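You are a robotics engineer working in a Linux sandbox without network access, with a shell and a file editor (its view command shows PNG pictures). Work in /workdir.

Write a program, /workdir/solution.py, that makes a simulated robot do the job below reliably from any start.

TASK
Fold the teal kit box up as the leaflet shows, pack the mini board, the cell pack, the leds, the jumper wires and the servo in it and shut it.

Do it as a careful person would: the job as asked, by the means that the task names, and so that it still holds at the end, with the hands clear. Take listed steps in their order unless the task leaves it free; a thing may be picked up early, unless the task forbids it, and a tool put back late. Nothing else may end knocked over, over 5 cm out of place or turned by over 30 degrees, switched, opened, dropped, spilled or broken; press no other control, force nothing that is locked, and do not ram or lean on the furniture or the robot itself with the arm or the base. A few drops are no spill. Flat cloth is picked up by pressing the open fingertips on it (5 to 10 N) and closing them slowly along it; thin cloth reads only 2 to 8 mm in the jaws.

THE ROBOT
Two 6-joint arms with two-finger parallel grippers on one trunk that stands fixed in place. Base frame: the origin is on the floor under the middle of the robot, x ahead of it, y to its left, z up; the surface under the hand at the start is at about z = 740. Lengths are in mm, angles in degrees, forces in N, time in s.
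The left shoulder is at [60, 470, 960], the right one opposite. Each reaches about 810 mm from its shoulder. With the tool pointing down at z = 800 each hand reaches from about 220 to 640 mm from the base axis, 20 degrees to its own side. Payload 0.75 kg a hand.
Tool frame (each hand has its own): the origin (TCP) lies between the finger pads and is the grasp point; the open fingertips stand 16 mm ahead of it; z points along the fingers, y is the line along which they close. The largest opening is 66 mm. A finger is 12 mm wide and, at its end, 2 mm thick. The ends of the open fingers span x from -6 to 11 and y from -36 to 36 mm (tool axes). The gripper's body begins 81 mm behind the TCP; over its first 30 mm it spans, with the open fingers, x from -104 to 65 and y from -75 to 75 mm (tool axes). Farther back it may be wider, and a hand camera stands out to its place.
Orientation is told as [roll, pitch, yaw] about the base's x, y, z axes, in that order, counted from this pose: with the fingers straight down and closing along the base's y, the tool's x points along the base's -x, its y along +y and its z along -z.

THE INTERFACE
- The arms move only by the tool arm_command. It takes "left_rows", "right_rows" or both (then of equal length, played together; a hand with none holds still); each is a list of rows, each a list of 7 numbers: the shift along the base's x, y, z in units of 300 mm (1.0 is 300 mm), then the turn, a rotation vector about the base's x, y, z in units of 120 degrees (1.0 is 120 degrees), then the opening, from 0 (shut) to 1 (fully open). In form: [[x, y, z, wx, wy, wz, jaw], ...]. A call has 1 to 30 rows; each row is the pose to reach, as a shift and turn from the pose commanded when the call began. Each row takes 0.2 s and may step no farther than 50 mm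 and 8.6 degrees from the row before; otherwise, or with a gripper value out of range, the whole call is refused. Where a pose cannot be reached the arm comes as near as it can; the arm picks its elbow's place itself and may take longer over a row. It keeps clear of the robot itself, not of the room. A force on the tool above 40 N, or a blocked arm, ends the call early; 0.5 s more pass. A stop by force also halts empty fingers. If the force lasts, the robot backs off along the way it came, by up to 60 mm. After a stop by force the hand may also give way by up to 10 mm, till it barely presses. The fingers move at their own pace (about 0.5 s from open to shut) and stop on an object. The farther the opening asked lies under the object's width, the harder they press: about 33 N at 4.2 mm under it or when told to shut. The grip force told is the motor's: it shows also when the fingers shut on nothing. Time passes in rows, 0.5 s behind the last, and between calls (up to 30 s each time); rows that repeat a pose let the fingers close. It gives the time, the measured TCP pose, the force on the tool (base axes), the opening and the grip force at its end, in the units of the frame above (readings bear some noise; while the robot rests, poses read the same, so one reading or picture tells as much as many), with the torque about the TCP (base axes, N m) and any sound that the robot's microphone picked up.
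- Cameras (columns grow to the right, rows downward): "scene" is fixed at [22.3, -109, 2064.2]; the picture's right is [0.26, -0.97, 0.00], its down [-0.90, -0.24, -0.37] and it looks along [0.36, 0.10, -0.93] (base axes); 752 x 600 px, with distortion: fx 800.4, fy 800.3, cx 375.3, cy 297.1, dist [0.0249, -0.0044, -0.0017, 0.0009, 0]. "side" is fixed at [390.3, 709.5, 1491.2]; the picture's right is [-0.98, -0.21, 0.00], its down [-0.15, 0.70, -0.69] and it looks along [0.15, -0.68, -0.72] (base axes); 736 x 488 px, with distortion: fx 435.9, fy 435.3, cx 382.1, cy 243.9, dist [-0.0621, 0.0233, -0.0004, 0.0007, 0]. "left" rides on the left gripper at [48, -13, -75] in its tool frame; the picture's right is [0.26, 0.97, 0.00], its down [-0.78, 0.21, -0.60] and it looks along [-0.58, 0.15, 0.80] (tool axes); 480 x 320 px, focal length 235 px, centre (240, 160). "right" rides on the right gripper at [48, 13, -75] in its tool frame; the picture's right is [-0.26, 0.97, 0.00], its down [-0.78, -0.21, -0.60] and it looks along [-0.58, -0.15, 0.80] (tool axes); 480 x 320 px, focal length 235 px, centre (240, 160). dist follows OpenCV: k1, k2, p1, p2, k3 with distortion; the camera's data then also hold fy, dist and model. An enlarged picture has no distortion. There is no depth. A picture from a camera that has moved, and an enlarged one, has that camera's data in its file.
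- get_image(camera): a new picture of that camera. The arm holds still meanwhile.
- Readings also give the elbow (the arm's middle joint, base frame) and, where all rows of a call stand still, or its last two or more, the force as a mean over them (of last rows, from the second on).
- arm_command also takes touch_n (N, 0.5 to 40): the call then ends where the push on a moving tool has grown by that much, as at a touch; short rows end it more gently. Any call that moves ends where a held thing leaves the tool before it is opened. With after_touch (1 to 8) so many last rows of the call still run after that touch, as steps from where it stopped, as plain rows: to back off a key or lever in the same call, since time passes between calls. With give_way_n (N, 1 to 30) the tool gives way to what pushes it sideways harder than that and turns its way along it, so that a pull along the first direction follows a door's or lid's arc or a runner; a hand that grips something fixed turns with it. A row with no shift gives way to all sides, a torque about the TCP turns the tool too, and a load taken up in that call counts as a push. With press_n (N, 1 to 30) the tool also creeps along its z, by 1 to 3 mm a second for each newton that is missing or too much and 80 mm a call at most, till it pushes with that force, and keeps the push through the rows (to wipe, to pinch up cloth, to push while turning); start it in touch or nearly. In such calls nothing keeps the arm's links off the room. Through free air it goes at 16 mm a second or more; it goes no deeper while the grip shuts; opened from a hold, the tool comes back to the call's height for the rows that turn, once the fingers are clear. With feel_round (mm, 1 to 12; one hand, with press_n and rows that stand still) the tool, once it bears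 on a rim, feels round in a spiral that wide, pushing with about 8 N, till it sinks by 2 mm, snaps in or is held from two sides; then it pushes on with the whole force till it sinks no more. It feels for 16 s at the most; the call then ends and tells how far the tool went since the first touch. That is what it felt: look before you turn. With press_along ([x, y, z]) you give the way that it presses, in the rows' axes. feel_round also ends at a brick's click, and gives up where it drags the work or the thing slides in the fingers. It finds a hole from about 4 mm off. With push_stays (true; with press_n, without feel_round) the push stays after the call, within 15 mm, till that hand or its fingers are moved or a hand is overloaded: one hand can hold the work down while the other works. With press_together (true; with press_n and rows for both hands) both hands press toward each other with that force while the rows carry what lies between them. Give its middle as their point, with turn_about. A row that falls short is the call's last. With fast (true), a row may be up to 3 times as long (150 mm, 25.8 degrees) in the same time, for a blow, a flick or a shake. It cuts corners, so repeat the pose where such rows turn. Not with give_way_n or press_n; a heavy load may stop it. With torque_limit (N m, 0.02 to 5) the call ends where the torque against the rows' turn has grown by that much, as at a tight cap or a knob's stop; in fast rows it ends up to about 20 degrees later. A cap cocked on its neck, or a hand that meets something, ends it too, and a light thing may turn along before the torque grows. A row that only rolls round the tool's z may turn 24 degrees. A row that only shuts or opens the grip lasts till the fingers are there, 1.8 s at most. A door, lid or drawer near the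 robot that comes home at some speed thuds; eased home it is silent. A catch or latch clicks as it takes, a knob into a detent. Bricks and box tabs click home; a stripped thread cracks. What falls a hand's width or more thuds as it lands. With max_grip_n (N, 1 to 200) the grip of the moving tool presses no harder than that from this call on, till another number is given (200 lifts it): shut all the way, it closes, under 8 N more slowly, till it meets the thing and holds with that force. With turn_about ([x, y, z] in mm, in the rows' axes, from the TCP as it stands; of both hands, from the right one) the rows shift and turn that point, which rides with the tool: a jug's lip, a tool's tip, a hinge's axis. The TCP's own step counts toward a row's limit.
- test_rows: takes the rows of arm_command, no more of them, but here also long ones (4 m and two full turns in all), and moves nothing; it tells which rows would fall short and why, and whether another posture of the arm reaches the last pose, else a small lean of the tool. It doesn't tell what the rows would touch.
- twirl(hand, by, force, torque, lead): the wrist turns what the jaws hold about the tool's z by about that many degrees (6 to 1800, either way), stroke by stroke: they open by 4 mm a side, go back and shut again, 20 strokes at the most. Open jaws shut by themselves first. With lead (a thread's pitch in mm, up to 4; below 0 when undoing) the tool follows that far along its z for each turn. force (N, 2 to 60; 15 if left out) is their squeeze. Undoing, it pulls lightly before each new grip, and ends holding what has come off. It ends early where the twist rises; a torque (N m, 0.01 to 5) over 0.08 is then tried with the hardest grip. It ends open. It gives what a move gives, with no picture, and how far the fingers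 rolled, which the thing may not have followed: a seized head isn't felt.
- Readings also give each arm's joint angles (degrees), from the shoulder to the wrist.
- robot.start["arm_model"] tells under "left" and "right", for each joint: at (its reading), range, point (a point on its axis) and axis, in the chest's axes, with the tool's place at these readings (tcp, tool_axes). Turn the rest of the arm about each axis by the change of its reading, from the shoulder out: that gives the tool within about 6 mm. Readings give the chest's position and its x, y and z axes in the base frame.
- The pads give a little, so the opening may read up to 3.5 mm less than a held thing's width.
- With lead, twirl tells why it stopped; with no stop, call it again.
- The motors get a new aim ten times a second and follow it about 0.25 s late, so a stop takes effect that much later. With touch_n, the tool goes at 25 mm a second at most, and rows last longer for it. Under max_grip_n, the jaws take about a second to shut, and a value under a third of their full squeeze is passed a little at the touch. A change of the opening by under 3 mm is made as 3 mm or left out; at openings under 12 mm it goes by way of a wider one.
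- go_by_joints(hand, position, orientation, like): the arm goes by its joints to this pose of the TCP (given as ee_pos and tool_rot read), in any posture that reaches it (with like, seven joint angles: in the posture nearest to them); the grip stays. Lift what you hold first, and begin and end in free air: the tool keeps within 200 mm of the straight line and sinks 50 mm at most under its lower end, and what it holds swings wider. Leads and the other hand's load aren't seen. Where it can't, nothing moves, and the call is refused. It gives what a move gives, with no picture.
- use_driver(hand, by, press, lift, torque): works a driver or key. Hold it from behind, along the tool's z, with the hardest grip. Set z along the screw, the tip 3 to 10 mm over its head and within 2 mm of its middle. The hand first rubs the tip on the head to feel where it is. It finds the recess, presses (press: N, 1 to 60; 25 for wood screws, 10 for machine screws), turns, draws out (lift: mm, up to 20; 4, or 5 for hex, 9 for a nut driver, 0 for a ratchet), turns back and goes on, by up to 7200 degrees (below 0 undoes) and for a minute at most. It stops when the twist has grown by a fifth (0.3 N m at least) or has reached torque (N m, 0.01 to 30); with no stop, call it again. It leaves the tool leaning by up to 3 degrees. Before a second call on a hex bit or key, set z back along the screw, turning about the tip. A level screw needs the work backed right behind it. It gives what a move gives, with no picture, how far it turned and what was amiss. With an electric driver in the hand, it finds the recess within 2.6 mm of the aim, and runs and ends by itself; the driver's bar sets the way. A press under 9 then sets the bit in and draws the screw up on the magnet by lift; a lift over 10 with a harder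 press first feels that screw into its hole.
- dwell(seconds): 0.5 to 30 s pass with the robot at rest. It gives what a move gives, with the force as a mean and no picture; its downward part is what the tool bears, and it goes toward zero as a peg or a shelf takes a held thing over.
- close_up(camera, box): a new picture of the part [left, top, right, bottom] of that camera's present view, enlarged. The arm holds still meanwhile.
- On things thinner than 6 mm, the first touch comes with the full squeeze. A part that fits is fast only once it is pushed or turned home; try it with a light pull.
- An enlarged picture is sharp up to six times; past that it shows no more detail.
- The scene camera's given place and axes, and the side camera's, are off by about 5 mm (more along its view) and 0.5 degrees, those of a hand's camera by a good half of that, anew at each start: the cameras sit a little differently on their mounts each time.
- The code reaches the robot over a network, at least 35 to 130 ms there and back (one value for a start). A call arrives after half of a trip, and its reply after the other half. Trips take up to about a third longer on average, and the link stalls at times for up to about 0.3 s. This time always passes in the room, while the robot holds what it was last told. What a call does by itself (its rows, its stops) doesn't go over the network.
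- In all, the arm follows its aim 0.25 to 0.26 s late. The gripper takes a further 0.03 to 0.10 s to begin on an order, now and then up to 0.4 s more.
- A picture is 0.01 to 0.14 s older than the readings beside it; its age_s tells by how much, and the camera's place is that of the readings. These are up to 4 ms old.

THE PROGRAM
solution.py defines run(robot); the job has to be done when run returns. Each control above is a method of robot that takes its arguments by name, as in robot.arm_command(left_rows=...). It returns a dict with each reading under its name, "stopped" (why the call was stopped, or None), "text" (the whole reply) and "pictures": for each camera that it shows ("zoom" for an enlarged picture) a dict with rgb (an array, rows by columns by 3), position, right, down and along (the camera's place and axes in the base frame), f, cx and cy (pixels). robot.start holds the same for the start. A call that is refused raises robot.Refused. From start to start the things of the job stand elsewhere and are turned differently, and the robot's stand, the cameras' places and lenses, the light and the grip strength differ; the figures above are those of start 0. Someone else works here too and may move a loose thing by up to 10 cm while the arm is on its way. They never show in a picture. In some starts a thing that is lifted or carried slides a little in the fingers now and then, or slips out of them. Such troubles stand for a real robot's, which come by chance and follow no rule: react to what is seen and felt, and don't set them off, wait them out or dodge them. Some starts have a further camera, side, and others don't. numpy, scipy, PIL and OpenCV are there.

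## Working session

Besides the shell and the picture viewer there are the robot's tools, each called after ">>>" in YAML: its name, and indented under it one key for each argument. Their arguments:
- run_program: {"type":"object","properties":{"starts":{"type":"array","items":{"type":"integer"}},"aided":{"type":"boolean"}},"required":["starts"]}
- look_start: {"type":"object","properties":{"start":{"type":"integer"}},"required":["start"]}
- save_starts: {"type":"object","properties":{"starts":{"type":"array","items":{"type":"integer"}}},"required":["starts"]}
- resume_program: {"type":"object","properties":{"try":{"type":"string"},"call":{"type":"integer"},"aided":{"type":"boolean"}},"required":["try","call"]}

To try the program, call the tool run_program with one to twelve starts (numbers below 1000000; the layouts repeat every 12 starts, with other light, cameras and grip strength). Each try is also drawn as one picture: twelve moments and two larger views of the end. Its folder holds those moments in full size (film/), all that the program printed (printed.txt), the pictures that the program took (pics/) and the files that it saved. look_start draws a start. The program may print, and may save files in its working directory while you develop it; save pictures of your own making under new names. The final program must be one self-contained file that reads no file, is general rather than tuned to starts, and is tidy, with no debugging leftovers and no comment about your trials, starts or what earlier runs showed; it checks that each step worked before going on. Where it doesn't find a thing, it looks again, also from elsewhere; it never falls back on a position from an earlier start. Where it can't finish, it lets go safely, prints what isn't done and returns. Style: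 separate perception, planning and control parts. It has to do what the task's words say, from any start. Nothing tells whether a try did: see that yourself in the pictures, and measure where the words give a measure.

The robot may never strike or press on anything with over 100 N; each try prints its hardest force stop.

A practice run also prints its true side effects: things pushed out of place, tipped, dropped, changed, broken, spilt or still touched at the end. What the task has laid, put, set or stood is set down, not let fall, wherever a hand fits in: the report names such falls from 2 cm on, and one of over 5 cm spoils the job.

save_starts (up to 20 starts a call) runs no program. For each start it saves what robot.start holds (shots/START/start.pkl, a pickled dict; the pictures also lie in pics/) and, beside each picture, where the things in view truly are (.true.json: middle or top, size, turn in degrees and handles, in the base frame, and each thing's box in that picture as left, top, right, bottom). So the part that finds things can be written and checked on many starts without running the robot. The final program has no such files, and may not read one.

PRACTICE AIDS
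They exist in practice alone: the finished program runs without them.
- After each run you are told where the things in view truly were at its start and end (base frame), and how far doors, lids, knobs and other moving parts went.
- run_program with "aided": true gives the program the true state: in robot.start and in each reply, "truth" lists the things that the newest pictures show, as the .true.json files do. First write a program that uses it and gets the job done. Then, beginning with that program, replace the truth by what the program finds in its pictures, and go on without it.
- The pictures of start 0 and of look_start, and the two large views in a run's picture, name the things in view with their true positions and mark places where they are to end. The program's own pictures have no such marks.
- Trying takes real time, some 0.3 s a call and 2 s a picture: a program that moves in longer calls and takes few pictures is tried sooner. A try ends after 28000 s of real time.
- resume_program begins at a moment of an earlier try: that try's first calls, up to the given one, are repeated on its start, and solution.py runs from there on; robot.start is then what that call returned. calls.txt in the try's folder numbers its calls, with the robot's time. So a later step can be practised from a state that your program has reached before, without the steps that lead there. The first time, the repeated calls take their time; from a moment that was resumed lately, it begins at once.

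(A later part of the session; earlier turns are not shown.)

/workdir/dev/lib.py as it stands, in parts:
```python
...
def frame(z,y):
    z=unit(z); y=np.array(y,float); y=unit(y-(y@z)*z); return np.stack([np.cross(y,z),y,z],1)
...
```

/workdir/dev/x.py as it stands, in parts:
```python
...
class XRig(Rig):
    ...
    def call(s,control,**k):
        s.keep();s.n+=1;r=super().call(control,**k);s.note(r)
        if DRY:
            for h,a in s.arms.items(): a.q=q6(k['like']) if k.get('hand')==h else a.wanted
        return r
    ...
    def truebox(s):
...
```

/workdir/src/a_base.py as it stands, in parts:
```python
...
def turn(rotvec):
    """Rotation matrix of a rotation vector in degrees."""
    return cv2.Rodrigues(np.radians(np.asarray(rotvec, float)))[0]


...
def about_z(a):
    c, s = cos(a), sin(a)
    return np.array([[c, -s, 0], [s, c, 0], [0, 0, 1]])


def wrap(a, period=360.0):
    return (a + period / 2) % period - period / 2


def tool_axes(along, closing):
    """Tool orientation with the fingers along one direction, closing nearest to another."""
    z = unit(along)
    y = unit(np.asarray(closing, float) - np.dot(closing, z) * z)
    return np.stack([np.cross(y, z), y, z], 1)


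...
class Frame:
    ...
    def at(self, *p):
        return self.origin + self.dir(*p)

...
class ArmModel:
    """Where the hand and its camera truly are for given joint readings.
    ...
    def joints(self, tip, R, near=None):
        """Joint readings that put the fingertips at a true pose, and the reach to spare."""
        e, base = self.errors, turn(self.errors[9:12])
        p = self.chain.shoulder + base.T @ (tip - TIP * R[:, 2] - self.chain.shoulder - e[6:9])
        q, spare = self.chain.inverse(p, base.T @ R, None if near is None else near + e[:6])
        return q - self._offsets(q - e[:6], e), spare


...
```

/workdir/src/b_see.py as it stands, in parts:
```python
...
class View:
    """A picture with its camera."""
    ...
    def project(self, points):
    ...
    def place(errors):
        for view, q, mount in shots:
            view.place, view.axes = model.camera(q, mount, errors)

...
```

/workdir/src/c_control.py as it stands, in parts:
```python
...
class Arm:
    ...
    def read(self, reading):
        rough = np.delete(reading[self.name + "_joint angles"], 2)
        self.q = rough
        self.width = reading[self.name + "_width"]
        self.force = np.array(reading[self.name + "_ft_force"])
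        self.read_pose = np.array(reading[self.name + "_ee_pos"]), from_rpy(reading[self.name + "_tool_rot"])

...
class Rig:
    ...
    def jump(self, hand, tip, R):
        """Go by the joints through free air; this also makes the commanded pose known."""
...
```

View /tmp/a.png

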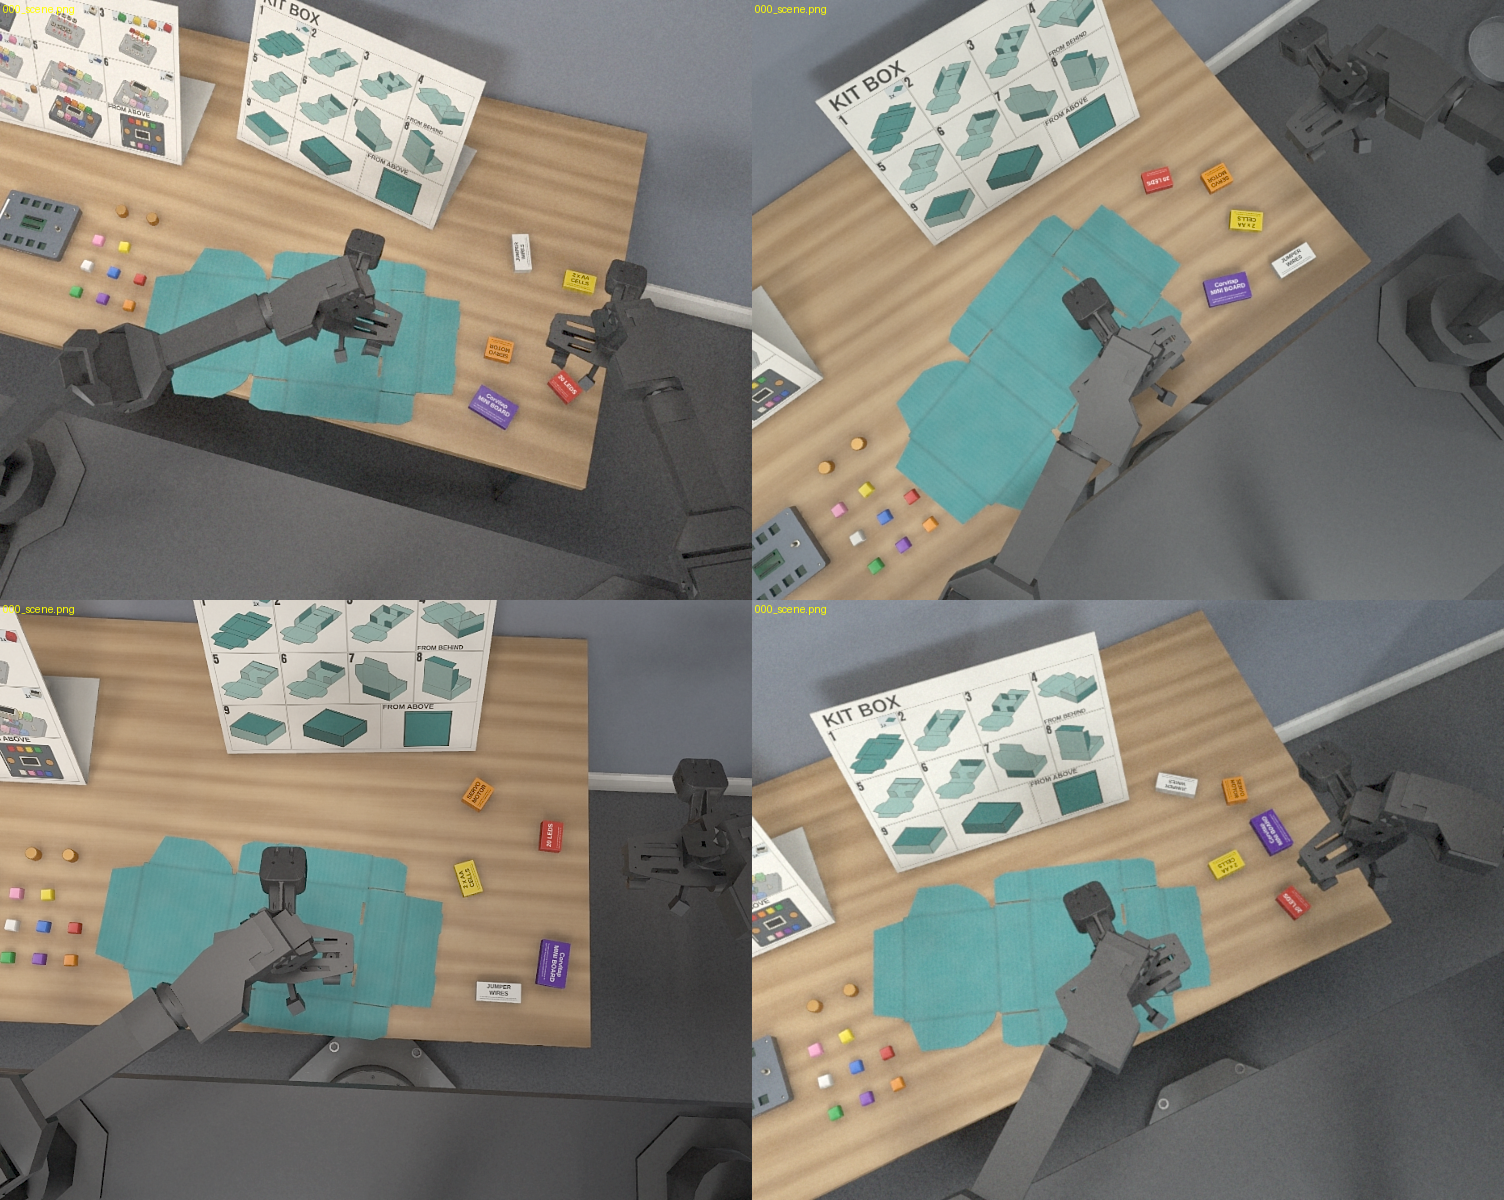

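```bash
cd /workdir && cat dev/lay.py | head -20; cat > /tmp/t.py <<'E'
import sys; sys.path.insert(0,'/workdir/dev')
from x import *
import json
m=ArmModel('right')
for n in range(12):
    T={}
    for f in glob.glob(f'/workdir/shots/{n}/pics/*.true.json'):
        j=json.load(open(f));T.update({t['name']:t for t in (j if isinstance(j,list) else j['things'])})
    o=[]
    for k in('mini board','cell pack','leds','jumper wires','servo'):
        t=T[k];c=np.array(t['centre']);res=[]
        for extra in((90,),(0,90))[t['size'][0]<58]:
            az=t['yaw']+extra;y=about_z(az)@X;x=about_z(az+90)@X;best=None
            for roll in(0,4,8,12,16,20,30):
                for p in range(0,41,2):
                    for sp in(1,-1):
                        for sr in(1,-1):
                            R=turn(x*roll*sr)@turn(y*p*sp)@tool_axes(-Z,y)
                            if best is None and min(m.joints(np.r_[c[:2],z],R)[1] for z in(743,790))>12: best=(roll,p)
                if best: break
            res.append(best)
        if res[0]!=(0,0): o.append(f"{k[:4]}({c[0]:.0f},{c[1]:.0f}) {res}")
    print(n,*o)
print({k:T[k]['size'] for k in('mini board','cell pack','leds','jumper wires','servo')},T['servo'])
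for n in range(12):
    s=pickle.load(open(f'/workdir/shots/{n}/start.pkl','rb'));p=s['pictures']['scene'];print(n,np.round(p['position']),np.round(p['along'],2)*100,p['f'],p['rgb'].shape,list(s['pictures']),np.round(s['left_ee_pos']),np.round(s['right_ee_pos']))
E
python3 /tmp/t.py
```

```text
import sys,json,glob; sys.path.insert(0,'/workdir/dev')
from x import *
def things(n):
    T={}
    for f in glob.glob(f'/workdir/shots/{n}/pics/*.true.json'):
        for t in json.load(open(f))['things']: T[t['name']]=t
    return T
ITEMS=['mini board','cell pack','leds','jumper wires','servo']
if __name__=='__main__':
    W=np.full((3*330,4*400,3),255,np.uint8)
    for n in range(12):
        T=things(n);im=np.full((330,400,3),255,np.uint8)
        px=lambda P:np.c_[(620-np.array(P)[:,1])*.36,(900-np.array(P)[:,0])*.36].astype(np.int32)
        b=T['teal kit box'];B=Frame(*b['centre'][:2],b['yaw'])
        cv2.fillPoly(im,[px(B.at(np.c_[OUTLINE,OUTLINE[:,0]*0]))],(200,200,120))
        cv2.polylines(im,[px(Frame(385,15,3).at(np.c_[OUTLINE,OUTLINE[:,0]*0]))],True,(0,0,255))
        for k,t in T.items():
            if k.startswith(('teal','goal')) or 'size' not in t: continue
            c=t.get('centre',t.get('top'));s=t['size'];F=Frame(c[0],c[1],t.get('yaw',0))
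            cv2.polylines(im,[px(F.at(np.array([[1,1,0],[1,-1,0],[-1,-1,0],[-1,1,0]])*np.array(s)/2))],True,(0,0,0) if k not in ITEMS else (255,0,0))
0 cell(647,-316) [(0, 6), (0, 20)] jump(676,-205) [(0, 22)]
1
2 serv(602,-218) [(0, 2), (0, 4)]
3
4 leds(639,-224) [(0, 12), (0, 22)] jump(629,-72) [(0, 30)]
5
6 cell(621,-249) [(0, 4), (0, 24)]
7
8 serv(650,-152) [(0, 26), (8, 38)]
9
10 leds(617,-209) [(0, 28), (0, 8)]
11 jump(671,-125) [(0, 36)] serv(617,-213) [(0, 10), (0, 8)]
{'mini board': [72.0, 44.0, 17.0], 'cell pack': [54.0, 32.0, 16.0], 'leds': [48.0, 34.0, 17.0], 'jumper wires': [70.0, 30.0, 16.0], 'servo': [44.0, 36.0, 18.0]} {'name': 'servo', 'centre': [617.0, -213.0, 749.0], 'size': [44.0, 36.0, 18.0], 'yaw': 166.0, 'tilt': 0, 'foot_top_z': [740.0, 758.0]}
0 [  22. -109. 2064.] [ 36.  10. -93.] 800.4 (600, 752, 3) ['scene', 'right', 'left', 'side'] [352.  21. 996.] [ 410. -315.  987.]
1 [  -2. -208. 2091.] [ 28.  13. -95.] 793.0 (600, 752, 3) ['scene', 'right', 'left', 'side'] [287.  -7. 941.] [ 388. -367. 1063.]
2 [ -22.    6. 2113.] [ 32.  -5. -95.] 800.4 (600, 752, 3) ['scene', 'right', 'left', 'side'] [ 288.   16. 1034.] [ 323. -405. 1061.]
3 [ 252.    0. 1778.] [ 14. -11. -98.] 627.3 (600, 752, 3) ['scene', 'right', 'left', 'side'] [284. -42. 940.] [ 375. -444.  972.]
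4 [ 186.  -73. 1790.] [ 22.   5. -97.] 518.0 (600, 752, 3) ['scene', 'right', 'left', 'side'] [ 334.  118. 1050.] [ 365. -269.  967.]
5 [ 599.  241. 1787.] [-11. -24. -96.] 529.0 (600, 752, 3) ['scene', 'right', 'left', 'side'] [ 286.   36. 1054.] [ 378. -380.  978.]
6 [ 283. -101. 1833.] [ 11.   1. -99.] 592.4 (600, 752, 3) ['scene', 'right', 'left', 'side'] [ 287.   34. 1046.] [ 393. -419. 1031.]
7 [ 505.   48. 1830.] [ -8.  -9. -99.] 524.4 (600, 752, 3) ['scene', 'right', 'left', 'side'] [ 288.    7. 1048.] [ 388. -386. 1073.]
8 [ 287.    6. 1798.] [ 17.   1. -99.] 656.7 (600, 752, 3) ['scene', 'right', 'left', 'side'] [ 338.  103. 1004.] [ 473. -356.  969.]
9 [ 111.  -15. 1824.] [ 27. -14. -95.] 613.7 (600, 752, 3) ['scene', 'right', 'left', 'side'] [351.  29. 967.] [ 364. -396. 1038.]
10 [ 203.   45. 1809.] [ 23.  -2. -97.] 766.1 (600, 752, 3) ['scene', 'right', 'left', 'side'] [ 287.   36. 1039.] [ 406. -266. 1035.]
11 [ 213.  175. 1808.] [ 28. -13. -95.] 667.2 (600, 752, 3) ['scene', 'right', 'left', 'side'] [330. 128. 996.] [ 367. -198. 1018.]
```

```bash
cd /workdir && cat > solution.py <<'E'
import sys; sys.path.insert(0,'/workdir/dev')
from x import *
@experiment
def run(d):
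    d.jump('left',[300,560,1000],DOWN);d.jump('right',[300,-540,1000],DOWN)
    r=d.call('get_image',camera='scene');v=View(r['pictures']['scene']);pics={'scene':r['pictures']['scene'],'truth':r['truth']}
    B=d.truebox()
    for k,P in(('box',B.at(np.c_[OUTLINE,OUTLINE[:,0]*0])),('items',np.array([d.T[n]['centre'] for n in('mini board','cell pack','leds','jumper wires','servo')]))):
        q=v.project(P);lo=np.maximum(q.min(0)-25,0);hi=np.minimum(q.max(0)+25,[752,600])
        pics[k]=d.call('close_up',camera='scene',box=[int(x) for x in(*lo,*hi)])['pictures']['zoom']
    pickle.dump(pics,open('pics.pkl','wb'))
    raise SystemExit
E
sed -i 's/    raise SystemExit//' solution.py
```

```text
(no output)
```

>>> run_program:
  starts: [12,13,14,15,16,17]
  aided: true

```text
start 12: the program ran to its end; ended at 4 s after 5 calls; force stops 0; side effects: none; picture: runs/043_start12/film.png
truly, at the start (base frame, mm): teal kit box middle [443.0, 68.0, 741.0], turned 9.0 degrees; mini board middle [384.0, -216.0, 748.0], turned -107.0 degrees; teal kit box inside top [443.0, 70.0, 743.0], turned 9.0 degrees; cell pack middle [647.0, -316.0, 748.0], turned -90.0 degrees; leds middle [450.0, -325.0, 748.0], turned -126.0 degrees; jumper wires middle [676.0, -205.0, 748.0], turned 17.0 degrees; servo middle [485.0, -204.0, 749.0], turned 90.0 degrees; teal kit box left side middle [324.0, 50.0, 741.0], turned to 0.0 degrees (shut 90.0, open 0.0); teal kit box left front ear middle [340.0, -56.0, 741.0], turned to -0.0 degrees (shut 90.0, open 0.0); teal kit box left back ear middle [308.0, 156.0, 741.0], turned to 0.0 degrees (shut 90.0, open 0.0); teal kit box inner wall middle [470.0, -105.0, 741.0], turned to -0.0 degrees (shut 90.0, open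 0.0); teal kit box front wall middle [460.0, -41.0, 741.0], turned to -0.0 degrees (shut 90.0, open 0.0); teal kit box wall top middle [465.0, -73.0, 741.0], turned to -0.0 degrees (shut 90.0, open 0.0); teal kit box back wall middle [426.0, 178.0, 741.0], turned to -0.0 degrees (shut 90.0, open 0.0); teal kit box left lid wing middle [302.0, 269.0, 741.0], turned to 0.0 degrees (shut 90.0, open 0.0); teal kit box right side middle [562.0, 86.0, 741.0], turned to -0.0 degrees (shut 90.0, open 0.0)
truly, at the end (base frame, mm): teal kit box middle [443.0, 68.0, 741.0], turned 9.0 degrees; mini board middle [384.0, -216.0, 748.0], turned -107.0 degrees; teal kit box inside top [443.0, 70.0, 743.0], turned 9.0 degrees; cell pack middle [647.0, -316.0, 748.0], turned -90.0 degrees; leds middle [450.0, -325.0, 748.0], turned -126.0 degrees; jumper wires middle [676.0, -205.0, 748.0], turned 17.0 degrees; servo middle [485.0, -204.0, 749.0], turned 90.0 degrees; green keycap middle [395.0, 542.0, 746.0], turned -88.0 degrees; purple keycap middle [395.0, 492.0, 746.0], turned -92.0 degrees; white keycap middle [447.0, 542.0, 746.0], turned -96.0 degrees; orange keycap middle [395.0, 442.0, 746.0], turned -87.0 degrees; blue keycap middle [447.0, 492.0, 746.0], turned -94.0 degrees; red keycap middle [447.0, 442.0, 746.0], turned -90.0 degrees; pink keycap middle [499.0, 542.0, 746.0], turned -89.0 degrees; teal kit box lid flap middle [395.0, 382.0, 741.0], turned to 0.0 degrees (shut 90.0, open 0.0); yellow keycap middle [499.0, 492.0, 746.0], turned -83.0 degrees
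truly, parts that move: teal kit box left side turns from 90 (shut) to 0 (open) degrees: 0 at the start, 0 to 0 on the way, 0 at the end; teal kit box left front ear turns from 90 (shut) to 0 (open) degrees: -0 at the start, -0 to -0 on the way, -0 at the end; teal kit box left back ear turns from 90 (shut) to 0 (open) degrees: 0 at the start, 0 to 0 on the way, 0 at the end; teal kit box inner wall turns from 90 (shut) to 0 (open) degrees: -0 at the start, -0 to -0 on the way, -0 at the end; teal kit box front wall turns from 90 (shut) to 0 (open) degrees: -0 at the start, -0 to -0 on the way, -0 at the end; teal kit box wall top turns from 90 (shut) to 0 (open) degrees: -0 at the start, -0 to -0 on the way, -0 at the end; teal kit box back wall turns from 90 (shut) to 0 (open) degrees: -0 at the start, -0 to -0 on the way, -0 at the end; teal kit box left lid wing turns from 90 (shut) to 0 (open) degrees: 0 at the start, 0 to 0 on the way, 0 at the end

start 13: the program ran to its end; ended at 4 s after 5 calls; force stops 0; side effects: none; picture: runs/043_start13/film.png
truly, at the start (base frame, mm): teal kit box middle [393.0, 57.0, 741.0], turned 0.0 degrees; mini board middle [374.0, -249.0, 748.0], turned 89.0 degrees; teal kit box inside top [393.0, 58.0, 743.0], turned 0.0 degrees; cell pack middle [541.0, -192.0, 748.0], turned -86.0 degrees; leds middle [306.0, -263.0, 748.0], turned -120.0 degrees; jumper wires middle [489.0, -269.0, 748.0], turned -23.0 degrees; servo middle [565.0, -290.0, 749.0], turned 101.0 degrees; teal kit box left front ear middle [271.0, -50.0, 741.0], turned to -0.0 degrees (shut 90.0, open 0.0); teal kit box left side middle [272.0, 58.0, 741.0], turned to 0.0 degrees (shut 90.0, open 0.0); teal kit box front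 wall middle [392.0, -54.0, 741.0], turned to -0.0 degrees (shut 90.0, open 0.0); teal kit box wall top middle [392.0, -86.0, 741.0], turned to -0.0 degrees (shut 90.0, open 0.0); teal kit box inner wall middle [391.0, -118.0, 741.0], turned to -0.0 degrees (shut 90.0, open 0.0); teal kit box left back ear middle [273.0, 165.0, 741.0], turned to 0.0 degrees (shut 90.0, open 0.0); teal kit box back wall middle [394.0, 168.0, 741.0], turned to -0.0 degrees (shut 90.0, open 0.0); teal kit box right front ear middle [512.0, -52.0, 741.0], turned to -0.0 degrees (shut 90.0, open 0.0); teal kit box right side middle [513.0, 56.0, 741.0], turned to -0.0 degrees (shut 90.0, open 0.0)
truly, at the end (base frame, mm): teal kit box middle [393.0, 57.0, 741.0], turned 0.0 degrees; mini board middle [374.0, -249.0, 748.0], turned 89.0 degrees; teal kit box inside top [393.0, 58.0, 743.0], turned 0.0 degrees; cell pack middle [541.0, -192.0, 748.0], turned -86.0 degrees; leds middle [306.0, -263.0, 748.0], turned -120.0 degrees; jumper wires middle [489.0, -269.0, 748.0], turned -23.0 degrees; servo middle [565.0, -290.0, 749.0], turned 101.0 degrees; green keycap middle [295.0, 542.0, 746.0], turned -88.0 degrees; white keycap middle [347.0, 543.0, 746.0], turned -96.0 degrees; purple keycap middle [295.0, 492.0, 746.0], turned -92.0 degrees; blue keycap middle [347.0, 493.0, 746.0], turned -94.0 degrees; pink keycap middle [399.0, 542.0, 746.0], turned -89.0 degrees; orange keycap middle [295.0, 443.0, 746.0], turned -87.0 degrees; yellow keycap middle [399.0, 493.0, 746.0], turned -83.0 degrees; red keycap middle [347.0, 443.0, 746.0], turned -90.0 degrees; keypad case middle [395.0, 663.0, 757.0], turned -90.0 degrees
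truly, parts that move: teal kit box left front ear turns from 90 (shut) to 0 (open) degrees: -0 at the start, -0 to -0 on the way, -0 at the end; teal kit box left side turns from 90 (shut) to 0 (open) degrees: 0 at the start, 0 to 0 on the way, 0 at the end; teal kit box front wall turns from 90 (shut) to 0 (open) degrees: -0 at the start, -0 to -0 on the way, -0 at the end; teal kit box wall top turns from 90 (shut) to 0 (open) degrees: -0 at the start, -0 to -0 on the way, -0 at the end; teal kit box inner wall turns from 90 (shut) to 0 (open) degrees: -0 at the start, -0 to -0 on the way, -0 at the end; teal kit box left back ear turns from 90 (shut) to 0 (open) degrees: 0 at the start, 0 to 0 on the way, 0 at the end; teal kit box back wall turns from 90 (shut) to 0 (open) degrees: -0 at the start, -0 to -0 on the way, -0 at the end; teal kit box right front ear turns from 90 (shut) to 0 (open) degrees: -0 at the start, -0 to -0 on the way, -0 at the end

start 14: the program ran to its end; ended at 5 s after 5 calls; force stops 0; side effects: none; picture: runs/043_start14/film.png
truly, at the start (base frame, mm): teal kit box middle [349.0, 37.0, 741.0], turned -27.0 degrees; mini board middle [294.0, -330.0, 748.0], turned -123.0 degrees; teal kit box inside top [349.0, 39.0, 743.0], turned -27.0 degrees; cell pack middle [311.0, -251.0, 748.0], turned 6.0 degrees; leds middle [389.0, -262.0, 748.0], turned -54.0 degrees; jumper wires middle [439.0, -334.0, 748.0], turned 14.0 degrees; servo middle [602.0, -218.0, 749.0], turned -34.0 degrees; teal kit box front wall middle [299.0, -62.0, 741.0], turned to -0.0 degrees (shut 90.0, open 0.0); teal kit box wall top middle [284.0, -91.0, 741.0], turned to -0.0 degrees (shut 90.0, open 0.0); teal kit box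 left front ear middle [193.0, -5.0, 741.0], turned to -0.0 degrees (shut 90.0, open 0.0); teal kit box left side middle [241.0, 91.0, 741.0], turned to 0.0 degrees (shut 90.0, open 0.0); teal kit box inner wall middle [270.0, -119.0, 741.0], turned to -0.0 degrees (shut 90.0, open 0.0); teal kit box right front ear middle [408.0, -113.0, 741.0], turned to -0.0 degrees (shut 90.0, open 0.0); teal kit box right side middle [456.0, -17.0, 741.0], turned to -0.0 degrees (shut 90.0, open 0.0); teal kit box back wall middle [398.0, 136.0, 741.0], turned to -0.0 degrees (shut 90.0, open 0.0); teal kit box left back ear middle [289.0, 187.0, 741.0], turned to 0.0 degrees (shut 90.0, open 0.0)
truly, at the end (base frame, mm): teal kit box middle [349.0, 37.0, 741.0], turned -27.0 degrees; mini board middle [294.0, -330.0, 748.0], turned -123.0 degrees; teal kit box inside top [349.0, 39.0, 743.0], turned -27.0 degrees; cell pack middle [311.0, -251.0, 748.0], turned 6.0 degrees; leds middle [389.0, -262.0, 748.0], turned -54.0 degrees; jumper wires middle [439.0, -334.0, 748.0], turned 14.0 degrees; servo middle [602.0, -218.0, 749.0], turned -34.0 degrees; green keycap middle [295.0, 542.0, 746.0], turned -88.0 degrees; white keycap middle [347.0, 542.0, 746.0], turned -96.0 degrees; purple keycap middle [295.0, 492.0, 746.0], turned -92.0 degrees; blue keycap middle [347.0, 492.0, 746.0], turned -94.0 degrees; pink keycap middle [399.0, 542.0, 746.0], turned -89.0 degrees; orange keycap middle [295.0, 442.0, 746.0], turned -87.0 degrees; yellow keycap middle [399.0, 492.0, 746.0], turned -83.0 degrees; red keycap middle [347.0, 442.0, 746.0], turned -90.0 degrees; keypad case middle [395.0, 662.0, 757.0], turned -90.0 degrees
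truly, parts that move: teal kit box front wall turns from 90 (shut) to 0 (open) degrees: -0 at the start, -0 to -0 on the way, -0 at the end; teal kit box wall top turns from 90 (shut) to 0 (open) degrees: -0 at the start, -0 to -0 on the way, -0 at the end; teal kit box left front ear turns from 90 (shut) to 0 (open) degrees: -0 at the start, -0 to -0 on the way, -0 at the end; teal kit box left side turns from 90 (shut) to 0 (open) degrees: 0 at the start, 0 to 0 on the way, 0 at the end; teal kit box inner wall turns from 90 (shut) to 0 (open) degrees: -0 at the start, -0 to -0 on the way, -0 at the end; teal kit box right front ear turns from 90 (shut) to 0 (open) degrees: -0 at the start, -0 to -0 on the way, -0 at the end; teal kit box right side turns from 90 (shut) to 0 (open) degrees: -0 at the start, -0 to -0 on the way, -0 at the end; teal kit box back wall turns from 90 (shut) to 0 (open) degrees: -0 at the start, -0 to -0 on the way, -0 at the end

start 15: the program ran to its end; ended at 4 s after 5 calls; force stops 0; side effects: none; picture: runs/043_start15/film.png
truly, at the start (base frame, mm): teal kit box middle [418.0, -10.0, 741.0], turned 15.0 degrees; mini board middle [305.0, -261.0, 748.0], turned -114.0 degrees; teal kit box inside top [418.0, -9.0, 743.0], turned 15.0 degrees; cell pack middle [378.0, -361.0, 748.0], turned 47.0 degrees; leds middle [527.0, -285.0, 748.0], turned 68.0 degrees; jumper wires middle [276.0, -380.0, 748.0], turned -96.0 degrees; servo middle [467.0, -368.0, 749.0], turned 82.0 degrees; teal kit box left side middle [301.0, -40.0, 741.0], turned to 0.0 degrees (shut 90.0, open 0.0); teal kit box left back ear middle [275.0, 64.0, 741.0], turned to 0.0 degrees (shut 90.0, open 0.0); teal kit box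 left front ear middle [329.0, -145.0, 741.0], turned to -0.0 degrees (shut 90.0, open 0.0); teal kit box back wall middle [390.0, 97.0, 741.0], turned to -0.0 degrees (shut 90.0, open 0.0); teal kit box left lid wing middle [257.0, 175.0, 741.0], turned to 0.0 degrees (shut 90.0, open 0.0); teal kit box front wall middle [446.0, -117.0, 741.0], turned to -0.0 degrees (shut 90.0, open 0.0); teal kit box wall top middle [454.0, -149.0, 741.0], turned to -0.0 degrees (shut 90.0, open 0.0); teal kit box lid middle [364.0, 199.0, 741.0], turned to 0.0 degrees (shut 90.0, open 0.0); teal kit box inner wall middle [462.0, -180.0, 741.0], turned to -0.0 degrees (shut 90.0, open 0.0)
truly, at the end (base frame, mm): teal kit box middle [418.0, -10.0, 741.0], turned 15.0 degrees; mini board middle [305.0, -261.0, 748.0], turned -114.0 degrees; teal kit box inside top [418.0, -9.0, 743.0], turned 15.0 degrees; cell pack middle [378.0, -361.0, 748.0], turned 47.0 degrees; leds middle [527.0, -285.0, 748.0], turned 68.0 degrees; jumper wires middle [276.0, -380.0, 748.0], turned -96.0 degrees; servo middle [467.0, -368.0, 749.0], turned 82.0 degrees; keypad case middle [395.0, 562.0, 757.0], turned -90.0 degrees; green keycap middle [295.0, 442.0, 746.0], turned -88.0 degrees; white keycap middle [347.0, 442.0, 746.0], turned -96.0 degrees; pink keycap middle [399.0, 442.0, 746.0], turned -89.0 degrees; purple keycap middle [295.0, 392.0, 746.0], turned -92.0 degrees; blue keycap middle [347.0, 392.0, 746.0], turned -94.0 degrees; yellow keycap middle [399.0, 392.0, 746.0], turned -83.0 degrees; brass knob middle [465.0, 422.0, 748.0], turned -90.0 degrees; orange keycap middle [295.0, 342.0, 746.0], turned -87.0 degrees
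truly, parts that move: teal kit box left side turns from 90 (shut) to 0 (open) degrees: 0 at the start, 0 to 0 on the way, 0 at the end; teal kit box left back ear turns from 90 (shut) to 0 (open) degrees: 0 at the start, 0 to 0 on the way, 0 at the end; teal kit box left front ear turns from 90 (shut) to 0 (open) degrees: -0 at the start, -0 to -0 on the way, -0 at the end; teal kit box back wall turns from 90 (shut) to 0 (open) degrees: -0 at the start, -0 to -0 on the way, -0 at the end; teal kit box left lid wing turns from 90 (shut) to 0 (open) degrees: 0 at the start, 0 to 0 on the way, 0 at the end; teal kit box front wall turns from 90 (shut) to 0 (open) degrees: -0 at the start, -0 to -0 on the way, -0 at the end; teal kit box wall top turns from 90 (shut) to 0 (open) degrees: -0 at the start, -0 to -0 on the way, -0 at the end; teal kit box lid turns from 90 (shut) to 0 (open) degrees: 0 at the start, 0 to 0 on the way, 0 at the end

start 16: the program ran to its end; ended at 4 s after 5 calls; force stops 0; side effects: none; picture: runs/043_start16/film.png
truly, at the start (base frame, mm): teal kit box middle [438.0, 108.0, 741.0], turned 13.0 degrees; mini board middle [393.0, -211.0, 748.0], turned -26.0 degrees; teal kit box inside top [437.0, 110.0, 743.0], turned 13.0 degrees; cell pack middle [513.0, -192.0, 748.0], turned -170.0 degrees; leds middle [639.0, -224.0, 748.0], turned 82.0 degrees; jumper wires middle [629.0, -72.0, 748.0], turned -138.0 degrees; servo middle [306.0, -224.0, 749.0], turned -157.0 degrees; teal kit box left side middle [320.0, 81.0, 741.0], turned to 0.0 degrees (shut 90.0, open 0.0); teal kit box left back ear middle [296.0, 185.0, 741.0], turned to 0.0 degrees (shut 90.0, open 0.0); teal kit box back wall middle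 [412.0, 216.0, 741.0], turned to -0.0 degrees (shut 90.0, open 0.0); teal kit box left front ear middle [346.0, -24.0, 741.0], turned to -0.0 degrees (shut 90.0, open 0.0); teal kit box front wall middle [463.0, 1.0, 741.0], turned to -0.0 degrees (shut 90.0, open 0.0); teal kit box left lid wing middle [281.0, 297.0, 741.0], turned to 0.0 degrees (shut 90.0, open 0.0); teal kit box wall top middle [471.0, -31.0, 741.0], turned to -0.0 degrees (shut 90.0, open 0.0); teal kit box lid middle [388.0, 319.0, 741.0], turned to 0.0 degrees (shut 90.0, open 0.0); teal kit box right side middle [555.0, 136.0, 741.0], turned to -0.0 degrees (shut 90.0, open 0.0)
truly, at the end (base frame, mm): teal kit box middle [438.0, 108.0, 741.0], turned 13.0 degrees; mini board middle [393.0, -211.0, 748.0], turned -26.0 degrees; teal kit box inside top [437.0, 110.0, 743.0], turned 13.0 degrees; cell pack middle [513.0, -192.0, 748.0], turned -170.0 degrees; leds middle [639.0, -224.0, 748.0], turned 82.0 degrees; jumper wires middle [629.0, -72.0, 748.0], turned -138.0 degrees; servo middle [306.0, -224.0, 749.0], turned -157.0 degrees; purple keycap middle [345.0, 542.0, 746.0], turned -92.0 degrees; green keycap middle [345.0, 592.0, 746.0], turned -88.0 degrees; orange keycap middle [345.0, 492.0, 746.0], turned -87.0 degrees; blue keycap middle [397.0, 542.0, 746.0], turned -94.0 degrees; white keycap middle [397.0, 592.0, 746.0], turned -96.0 degrees; red keycap middle [397.0, 492.0, 746.0], turned -90.0 degrees; yellow keycap middle [449.0, 542.0, 746.0], turned -83.0 degrees; pink keycap middle [449.0, 592.0, 746.0], turned -89.0 degrees; teal kit box lid flap middle [365.0, 417.0, 741.0], turned to 0.0 degrees (shut 90.0, open 0.0)
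truly, parts that move: teal kit box left side turns from 90 (shut) to 0 (open) degrees: 0 at the start, 0 to 0 on the way, 0 at the end; teal kit box left back ear turns from 90 (shut) to 0 (open) degrees: 0 at the start, 0 to 0 on the way, 0 at the end; teal kit box back wall turns from 90 (shut) to 0 (open) degrees: -0 at the start, -0 to -0 on the way, -0 at the end; teal kit box left front ear turns from 90 (shut) to 0 (open) degrees: -0 at the start, -0 to -0 on the way, -0 at the end; teal kit box front wall turns from 90 (shut) to 0 (open) degrees: -0 at the start, -0 to -0 on the way, -0 at the end; teal kit box left lid wing turns from 90 (shut) to 0 (open) degrees: 0 at the start, 0 to 0 on the way, 0 at the end; teal kit box wall top turns from 90 (shut) to 0 (open) degrees: -0 at the start, -0 to -0 on the way, -0 at the end; teal kit box lid turns from 90 (shut) to 0 (open) degrees: 0 at the start, 0 to 0 on the way, 0 at the end

start 17: the program ran to its end; ended at 5 s after 5 calls; force stops 0; side effects: none; picture: runs/043_start17/film.png
truly, at the start (base frame, mm): teal kit box middle [485.0, 54.0, 741.0], turned -9.0 degrees; mini board middle [351.0, -267.0, 748.0], turned 45.0 degrees; teal kit box inside top [485.0, 56.0, 743.0], turned -9.0 degrees; cell pack middle [464.0, -201.0, 748.0], turned 157.0 degrees; leds middle [620.0, -282.0, 748.0], turned 96.0 degrees; jumper wires middle [468.0, -364.0, 748.0], turned 36.0 degrees; servo middle [512.0, -284.0, 749.0], turned -125.0 degrees; teal kit box left side middle [365.0, 72.0, 741.0], turned to 0.0 degrees (shut 90.0, open 0.0); teal kit box left front ear middle [349.0, -34.0, 741.0], turned to -0.0 degrees (shut 90.0, open 0.0); teal kit box inner wall middle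 [458.0, -119.0, 741.0], turned to -0.0 degrees (shut 90.0, open 0.0); teal kit box left back ear middle [382.0, 179.0, 741.0], turned to 0.0 degrees (shut 90.0, open 0.0); teal kit box wall top middle [463.0, -87.0, 741.0], turned to -0.0 degrees (shut 90.0, open 0.0); teal kit box front wall middle [468.0, -55.0, 741.0], turned to -0.0 degrees (shut 90.0, open 0.0); teal kit box back wall middle [501.0, 164.0, 741.0], turned to -0.0 degrees (shut 90.0, open 0.0); teal kit box left lid wing middle [409.0, 288.0, 741.0], turned to 0.0 degrees (shut 90.0, open 0.0); teal kit box right front ear middle [587.0, -70.0, 741.0], turned to -0.0 degrees (shut 90.0, open 0.0)
truly, at the end (base frame, mm): teal kit box middle [485.0, 54.0, 741.0], turned -9.0 degrees; mini board middle [351.0, -267.0, 748.0], turned 45.0 degrees; teal kit box inside top [485.0, 56.0, 743.0], turned -9.0 degrees; cell pack middle [464.0, -201.0, 748.0], turned 157.0 degrees; leds middle [620.0, -282.0, 748.0], turned 96.0 degrees; jumper wires middle [468.0, -364.0, 748.0], turned 36.0 degrees; servo middle [512.0, -284.0, 749.0], turned -125.0 degrees; green keycap middle [345.0, 492.0, 746.0], turned -88.0 degrees; white keycap middle [397.0, 492.0, 746.0], turned -96.0 degrees; purple keycap middle [345.0, 442.0, 746.0], turned -92.0 degrees; keypad case middle [445.0, 612.0, 757.0], turned -90.0 degrees; blue keycap middle [397.0, 442.0, 746.0], turned -94.0 degrees; pink keycap middle [449.0, 492.0, 746.0], turned -89.0 degrees; orange keycap middle [345.0, 392.0, 746.0], turned -87.0 degrees; yellow keycap middle [449.0, 442.0, 746.0], turned -83.0 degrees; red keycap middle [397.0, 392.0, 746.0], turned -90.0 degrees
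truly, parts that move: teal kit box left side turns from 90 (shut) to 0 (open) degrees: 0 at the start, 0 to 0 on the way, 0 at the end; teal kit box left front ear turns from 90 (shut) to 0 (open) degrees: -0 at the start, -0 to -0 on the way, -0 at the end; teal kit box inner wall turns from 90 (shut) to 0 (open) degrees: -0 at the start, -0 to -0 on the way, -0 at the end; teal kit box left back ear turns from 90 (shut) to 0 (open) degrees: 0 at the start, 0 to 0 on the way, 0 at the end; teal kit box wall top turns from 90 (shut) to 0 (open) degrees: -0 at the start, -0 to -0 on the way, -0 at the end; teal kit box front wall turns from 90 (shut) to 0 (open) degrees: -0 at the start, -0 to -0 on the way, -0 at the end; teal kit box back wall turns from 90 (shut) to 0 (open) degrees: -0 at the start, -0 to -0 on the way, -0 at the end; teal kit box left lid wing turns from 90 (shut) to 0 (open) degrees: 0 at the start, 0 to 0 on the way, 0 at the end
```

```bash
cd /workdir && git status >/dev/null 2>&1 || (mkdir -p old && cp -r src old/src_v1); git mv 2>/dev/null; mv src/c_control.py src/e_control.py; rm src/b_see.py
cat > src/b_box.py <<'E'

# ======================================================================== the kit box and its contents
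#
# The box's frame lies on the table under the middle of its floor: u across the blank, away from the
# robot, and v along it, from the front wall to the lid.

CARD = 3.0
WALL_U, WALL_V, WALL_WIDTH, WALL_TOP = 91.5, 81.5, 58.1, 61.0
EAR_V, TOP_WIDTH, INNER_END = 78.3, 6.9, 201.5
LID_U, LID_LENGTH, FLAP_WIDTH = 87.3, 153.0, 49.5
TUCK_V = WALL_V + WALL_WIDTH + LID_LENGTH
SIDE = {-1: "near", 1: "far"}
END = {-1: "front", 1: "back"}


class Panel:
    """A convex piece of the blank. Its first two corners end the crease on which it hangs from its parent."""

    def __init__(self, parent, corners):
        self.parent = parent
        self.corners = np.array(corners, float)
        self.ends = np.roll(self.corners, -1, 0)
        along = self.ends - self.corners
        self.outward = np.c_[along[:, 1], -along[:, 0]] / np.linalg.norm(along, axis=1)[:, None]
        self.outward *= np.sign(self.outward[0] @ (self.corners[0] - self.corners.mean(0)))
        self.normals = np.vstack([np.c_[self.outward, np.zeros(len(along))], Z, -Z])
        self.offsets = np.r_[(self.outward * self.corners).sum(1), CARD, 0]
        self.printed = np.r_[True, np.zeros(len(along) - 1, bool), True, True]
        self.pivot = np.r_[self.corners[0], CARD / 2]
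        self.axis = np.cross(Z, self.normals[0])
        self.hull = np.array([[u, v, z] for u, v in self.corners for z in (0, CARD)])

    def rim(self, step=5.0):
        """Points along the edges, clear of the corners, with the edges' outward normals."""
        points, normals = [], []
        for a, b, n in zip(self.corners, self.ends, self.outward):
            length = np.linalg.norm(b - a)
            for s in np.linspace(4, length - 4, int(length / step)) if length > 9 else []:
                points.append(np.r_[a + (b - a) * s / length, CARD / 2])
                normals.append(np.r_[n, 0])
        return np.array(points).reshape(-1, 3), np.array(normals).reshape(-1, 3)

    def covers(self, point):
        return (self.outward @ point <= self.offsets[:-2]).all()


def cut_blank():
    """The panels of the flat blank by name, each after its parent."""
    def band(parent, u0, v0, u1, v1):
        return Panel(parent, [(-u0, v0), (u0, v0), (u1, v1), (-u1, v1)])

    panels = {"floor": band(None, WALL_U, -WALL_V, WALL_U, WALL_V),
              "front wall": band("floor", 92.5, -WALL_V, 92.5, -139.6),
              "wall top": band("front wall", 88.7, -139.6, 88.7, -146.5),
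              "inner wall": band("wall top", 88.7, -146.5, 85.7, -INNER_END),
              "back wall": band("floor", 92.5, WALL_V, 92.5, 139.6),
              "lid": band("back wall", LID_U, 139.6, LID_U, TUCK_V),
              "tuck": band("lid", 82, TUCK_V, 70.3, TUCK_V + FLAP_WIDTH)}
    for s, side in SIDE.items():
        def piece(parent, corners, f=1):
            return Panel(parent, np.array(corners) * [s, f])
        panels[f"{side} tab"] = piece("inner wall", [(32, -INNER_END), (67, -INNER_END), (65, -204.5), (34, -204.5)])
        panels[f"{side} wall"] = piece("floor", [(WALL_U, -EAR_V), (WALL_U, EAR_V), (149.5, EAR_V), (149.5, -EAR_V)])
        panels[f"{side} wing"] = piece("lid", [(LID_U, 286), (LID_U, 146), (96, 148.5), (106, 154), (116, 165),
                                               (136.8, 201), (136.8, 266)])
        for f, end in END.items():
            panels[f"{side} {end} ear"] = piece(f"{side} wall", [(94, EAR_V), (147.3, EAR_V), (147.3, 119),
                                                                (137, 137.5), (94, 137.5)], f)
    for name, panel in panels.items():
        beyond = (panel.corners + panel.ends) / 2 + panel.outward
        for child in (p for p in panels.values() if p.parent == name):
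            panel.printed[:-2] |= [child.covers(point) for point in beyond]
    return panels


PANELS = cut_blank()


class Box(Frame):
    """The kit box: where its floor lies, and by how many degrees each panel is folded up."""

    def __init__(self, x, y, yaw, folds=None):
        super().__init__(x, y, yaw)
        self.folds = dict.fromkeys(PANELS, 0.0) | (folds or {})

    def __getitem__(self, panel):
        return self.folds[panel]

    def folded(self, folds):
        return Box(*self.origin[:2], self.yaw, self.folds | folds)

    def put(self, frame):
        return Box(*frame.origin[:2], frame.yaw, self.folds)

    def placings(self):
        """For each panel, the turn and the shift that take it from the flat blank to its place."""
        out = {"floor": (self.R, self.origin)}
        for name, panel in list(PANELS.items())[1:]:
            R, t = out[panel.parent]
            fold = R @ turn(panel.axis * self.folds[name])
            out[name] = fold, t + (R - fold) @ panel.pivot
        return out

    def hulls(self):
        return {name: PANELS[name].hull @ R.T + t for name, (R, t) in self.placings().items()}

    def points(self):
        return np.vstack(list(self.hulls().values()))


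def carried_by(name):
    """A panel and all that hang from it."""
    return [name] + [n for child, panel in PANELS.items() if panel.parent == name for n in carried_by(child)]


class Kind:
    """One of the packets: its size, its colour (ranges of hue in degrees and saturation) and its place in the box."""

    def __init__(self, size, hue, saturation, slot):
        self.size, self.hue, self.saturation, self.slot = np.array(size, float), hue, saturation, slot


PACKETS = {"mini board": Kind((72, 44, 17), (245, 290), (0.30, 1), (-38, 33)),
           "cell pack": Kind((54, 32, 16), (43, 68), (0.52, 1), (45, -28)),
           "leds": Kind((48, 34, 17), (-14, 12), (0.48, 1), (1, -34)),
           "jumper wires": Kind((70, 30, 16), (-180, 180), (0, 0.16), (12, 34)),
           "servo": Kind((44, 36, 18), (20, 39), (0.62, 1), (-43, -36))}


class Packet(Frame):
    """A packet where it lies: the frame's first axis runs along its length."""

    def __init__(self, name, x, y, yaw, level=0.0):
        super().__init__(x, y, yaw)
        self.name, self.size, self.level = name, PACKETS[name].size, level

    def points(self):
        signs = np.array([[a, b, c] for a in (-0.5, 0.5) for b in (-0.5, 0.5) for c in (0, 1)])
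        return self.at(signs * self.size + self.level * Z)
E
cat > /tmp/t.py <<'E'
import sys; sys.path.insert(0,'/workdir/dev')
import glob,pickle,json,numpy as np,cv2
exec(open('/workdir/src/a_base.py').read());exec(open('/workdir/src/b_box.py').read())
for n,p in PANELS.items(): print(n,p.printed.astype(int),p.axis)
N=('mini board','cell pack','leds','jumper wires','servo')
ims=[]
for f in sorted(glob.glob('/workdir/runs/043*/pics.pkl')):
    P=pickle.load(open(f,'rb'));print(f[14:26],P['box']['rgb'].shape,P['items']['rgb'].shape,list(P['box']))
    ims.append(cv2.resize(P['items']['rgb'],None,fx=.7,fy=.7,interpolation=cv2.INTER_AREA))
W=np.zeros((2*430,3*530,3),np.uint8)
for i,m in enumerate(ims): m=m[:430];W[i//3*430:i//3*430+m.shape[0],i%3*530:i%3*530+m.shape[1]]=m
cv2.imwrite('/tmp/a.png',W[...,::-1])
for n in range(12):
    s=pickle.load(open(f'/workdir/shots/{n}/start.pkl','rb'));rgb=s['pictures']['scene']['rgb'];hsv=cv2.cvtColor(rgb.astype(np.float32)/255,cv2.COLOR_RGB2HSV)
    o=''
    for t in json.load(open(f'/workdir/shots/{n}/pics/000_scene.true.json'))['things']:
        if t['name'] in N:
            b=[v for k,v in t.items() if 'box' in k][0];cx,cy=(b[0]+b[2])//2,(b[1]+b[3])//2;p=hsv[int(cy)-6:int(cy)+7,int(cx)-6:int(cx)+7].reshape(-1,3)
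            k=np.argsort(p[:,1]*p[:,2] if t['name'][0]!='j' else p[:,2])[-50:];o+=f" {t['name'][:3]} {np.median(wrap(p[k,0]-120)+120):.0f},{np.median(p[k,1]):.2f},{np.median(p[k,2]):.2f}"
    w=hsv[(hsv[...,0]>15)&(hsv[...,0]<45)&(hsv[...,1]>.25)&(hsv[...,2]>.3)]
    print(n,o,'wood',np.percentile(w[:,0],[2,98]).round(),np.percentile(w[:,1],[2,50,98]).round(2),np.median(w[:,2]).round(2))
E
python3 /tmp/t.py
```

```text
floor [1 1 1 1 1 1] [ 1.  0. -0.]
front wall [1 0 1 0 1 1] [-1. -0.  0.]
wall top [1 0 1 0 1 1] [-1. -0.  0.]
inner wall [1 0 0 0 1 1] [-1. -0.  0.]
back wall [1 0 1 0 1 1] [ 1.  0. -0.]
lid [1 1 1 1 1 1] [ 1.  0. -0.]
tuck [1 0 0 0 1 1] [ 1.  0. -0.]
near tab [1 0 0 0 1 1] [-1.  0.  0.]
near wall [1 1 0 1 1 1] [ 0.  1. -0.]
near wing [1 0 0 0 0 0 0 1 1] [0. 1. 0.]
near front ear [1 0 0 0 0 1 1] [-1.  0.  0.]
near back ear [1 0 0 0 0 1 1] [ 1. -0.  0.]
far tab [1 0 0 0 1 1] [-1. -0.  0.]
far wall [1 1 0 1 1 1] [ 0. -1.  0.]
far wing [1 0 0 0 0 0 0 1 1] [ 0. -1.  0.]
far front ear [1 0 0 0 0 1 1] [-1. -0.  0.]
far back ear [1 0 0 0 0 1 1] [ 1.  0. -0.]
043_start12/ (599, 752, 3) (599, 752, 3) ['position', 'right', 'down', 'along', 'f', 'cx', 'cy', 'age_s', 'rgb']
043_start13/ (599, 752, 3) (599, 752, 3) ['position', 'right', 'down', 'along', 'f', 'cx', 'cy', 'age_s', 'rgb']
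043_start14/ (599, 752, 3) (599, 752, 3) ['position', 'right', 'down', 'along', 'f', 'cx', 'cy', 'age_s', 'rgb']
043_start15/ (599, 752, 3) (599, 752, 3) ['position', 'right', 'down', 'along', 'f', 'cx', 'cy', 'age_s', 'rgb']
043_start16/ (599, 752, 3) (599, 752, 3) ['position', 'right', 'down', 'along', 'f', 'cx', 'cy', 'age_s', 'rgb']
043_start17/ (599, 752, 3) (599, 752, 3) ['position', 'right', 'down', 'along', 'f', 'cx', 'cy', 'age_s', 'rgb']
0  min 262,0.54,0.49 cel 47,0.83,0.72 led 4,0.81,0.64 jum 35,0.08,0.84 ser 27,0.76,0.80 wood [26. 34.] [0.37 0.48 0.55] 0.59
1  min 262,0.60,0.45 cel 47,0.80,0.73 led 3,0.67,0.66 jum 33,0.06,0.81 ser 27,0.81,0.75 wood [25. 33.] [0.37 0.46 0.54] 0.52
2  min 262,0.70,0.47 cel 48,0.77,0.78 led 4,0.79,0.66 jum 45,0.06,0.79 ser 28,0.85,0.79 wood [27. 34.] [0.37 0.46 0.53] 0.58
3  min 259,0.62,0.53 cel 50,0.80,0.82 led 3,0.79,0.69 jum 80,0.03,0.85 ser 30,0.84,0.82 wood [29. 35.] [0.36 0.44 0.5 ] 0.56
4  min 261,0.63,0.45 cel 48,0.82,0.74 led 3,0.79,0.62 jum 51,0.06,0.84 ser 27,0.76,0.74 wood [29. 34.] [0.35 0.47 0.53] 0.56
5  min 260,0.73,0.48 cel 50,0.81,0.79 led 4,0.80,0.64 jum 75,0.02,0.82 ser 29,0.89,0.75 wood [29. 34.] [0.33 0.42 0.48] 0.59
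6  min 263,0.70,0.44 cel 47,0.83,0.72 led 4,0.80,0.65 jum 39,0.08,0.75 ser 26,0.75,0.76 wood [27. 33.] [0.38 0.48 0.54] 0.57
7  min 261,0.76,0.48 cel 49,0.78,0.79 led 3,0.79,0.67 jum 60,0.02,0.89 ser 29,0.84,0.79 wood [27. 35.] [0.35 0.42 0.49] 0.57
8  min 263,0.73,0.38 cel 47,0.73,0.74 led 4,0.83,0.56 jum 38,0.07,0.72 ser 27,0.84,0.71 wood [27. 32.] [0.4  0.47 0.53] 0.53
9  min 258,0.75,0.53 cel 52,0.80,0.76 led 3,0.78,0.66 jum 167,0.04,0.89 ser 28,0.70,0.78 wood [29. 38.] [0.32 0.39 0.46] 0.59
10  min 260,0.71,0.45 cel 49,0.81,0.63 led 2,0.78,0.59 jum 60,0.02,0.78 ser 29,0.83,0.71 wood [26. 33.] [0.36 0.44 0.5 ] 0.49
11  min 261,0.70,0.43 cel 49,0.80,0.78 led 4,0.81,0.56 jum 60,0.04,0.79 ser 29,0.87,0.74 wood [28. 36.] [0.36 0.45 0.52] 0.58
```

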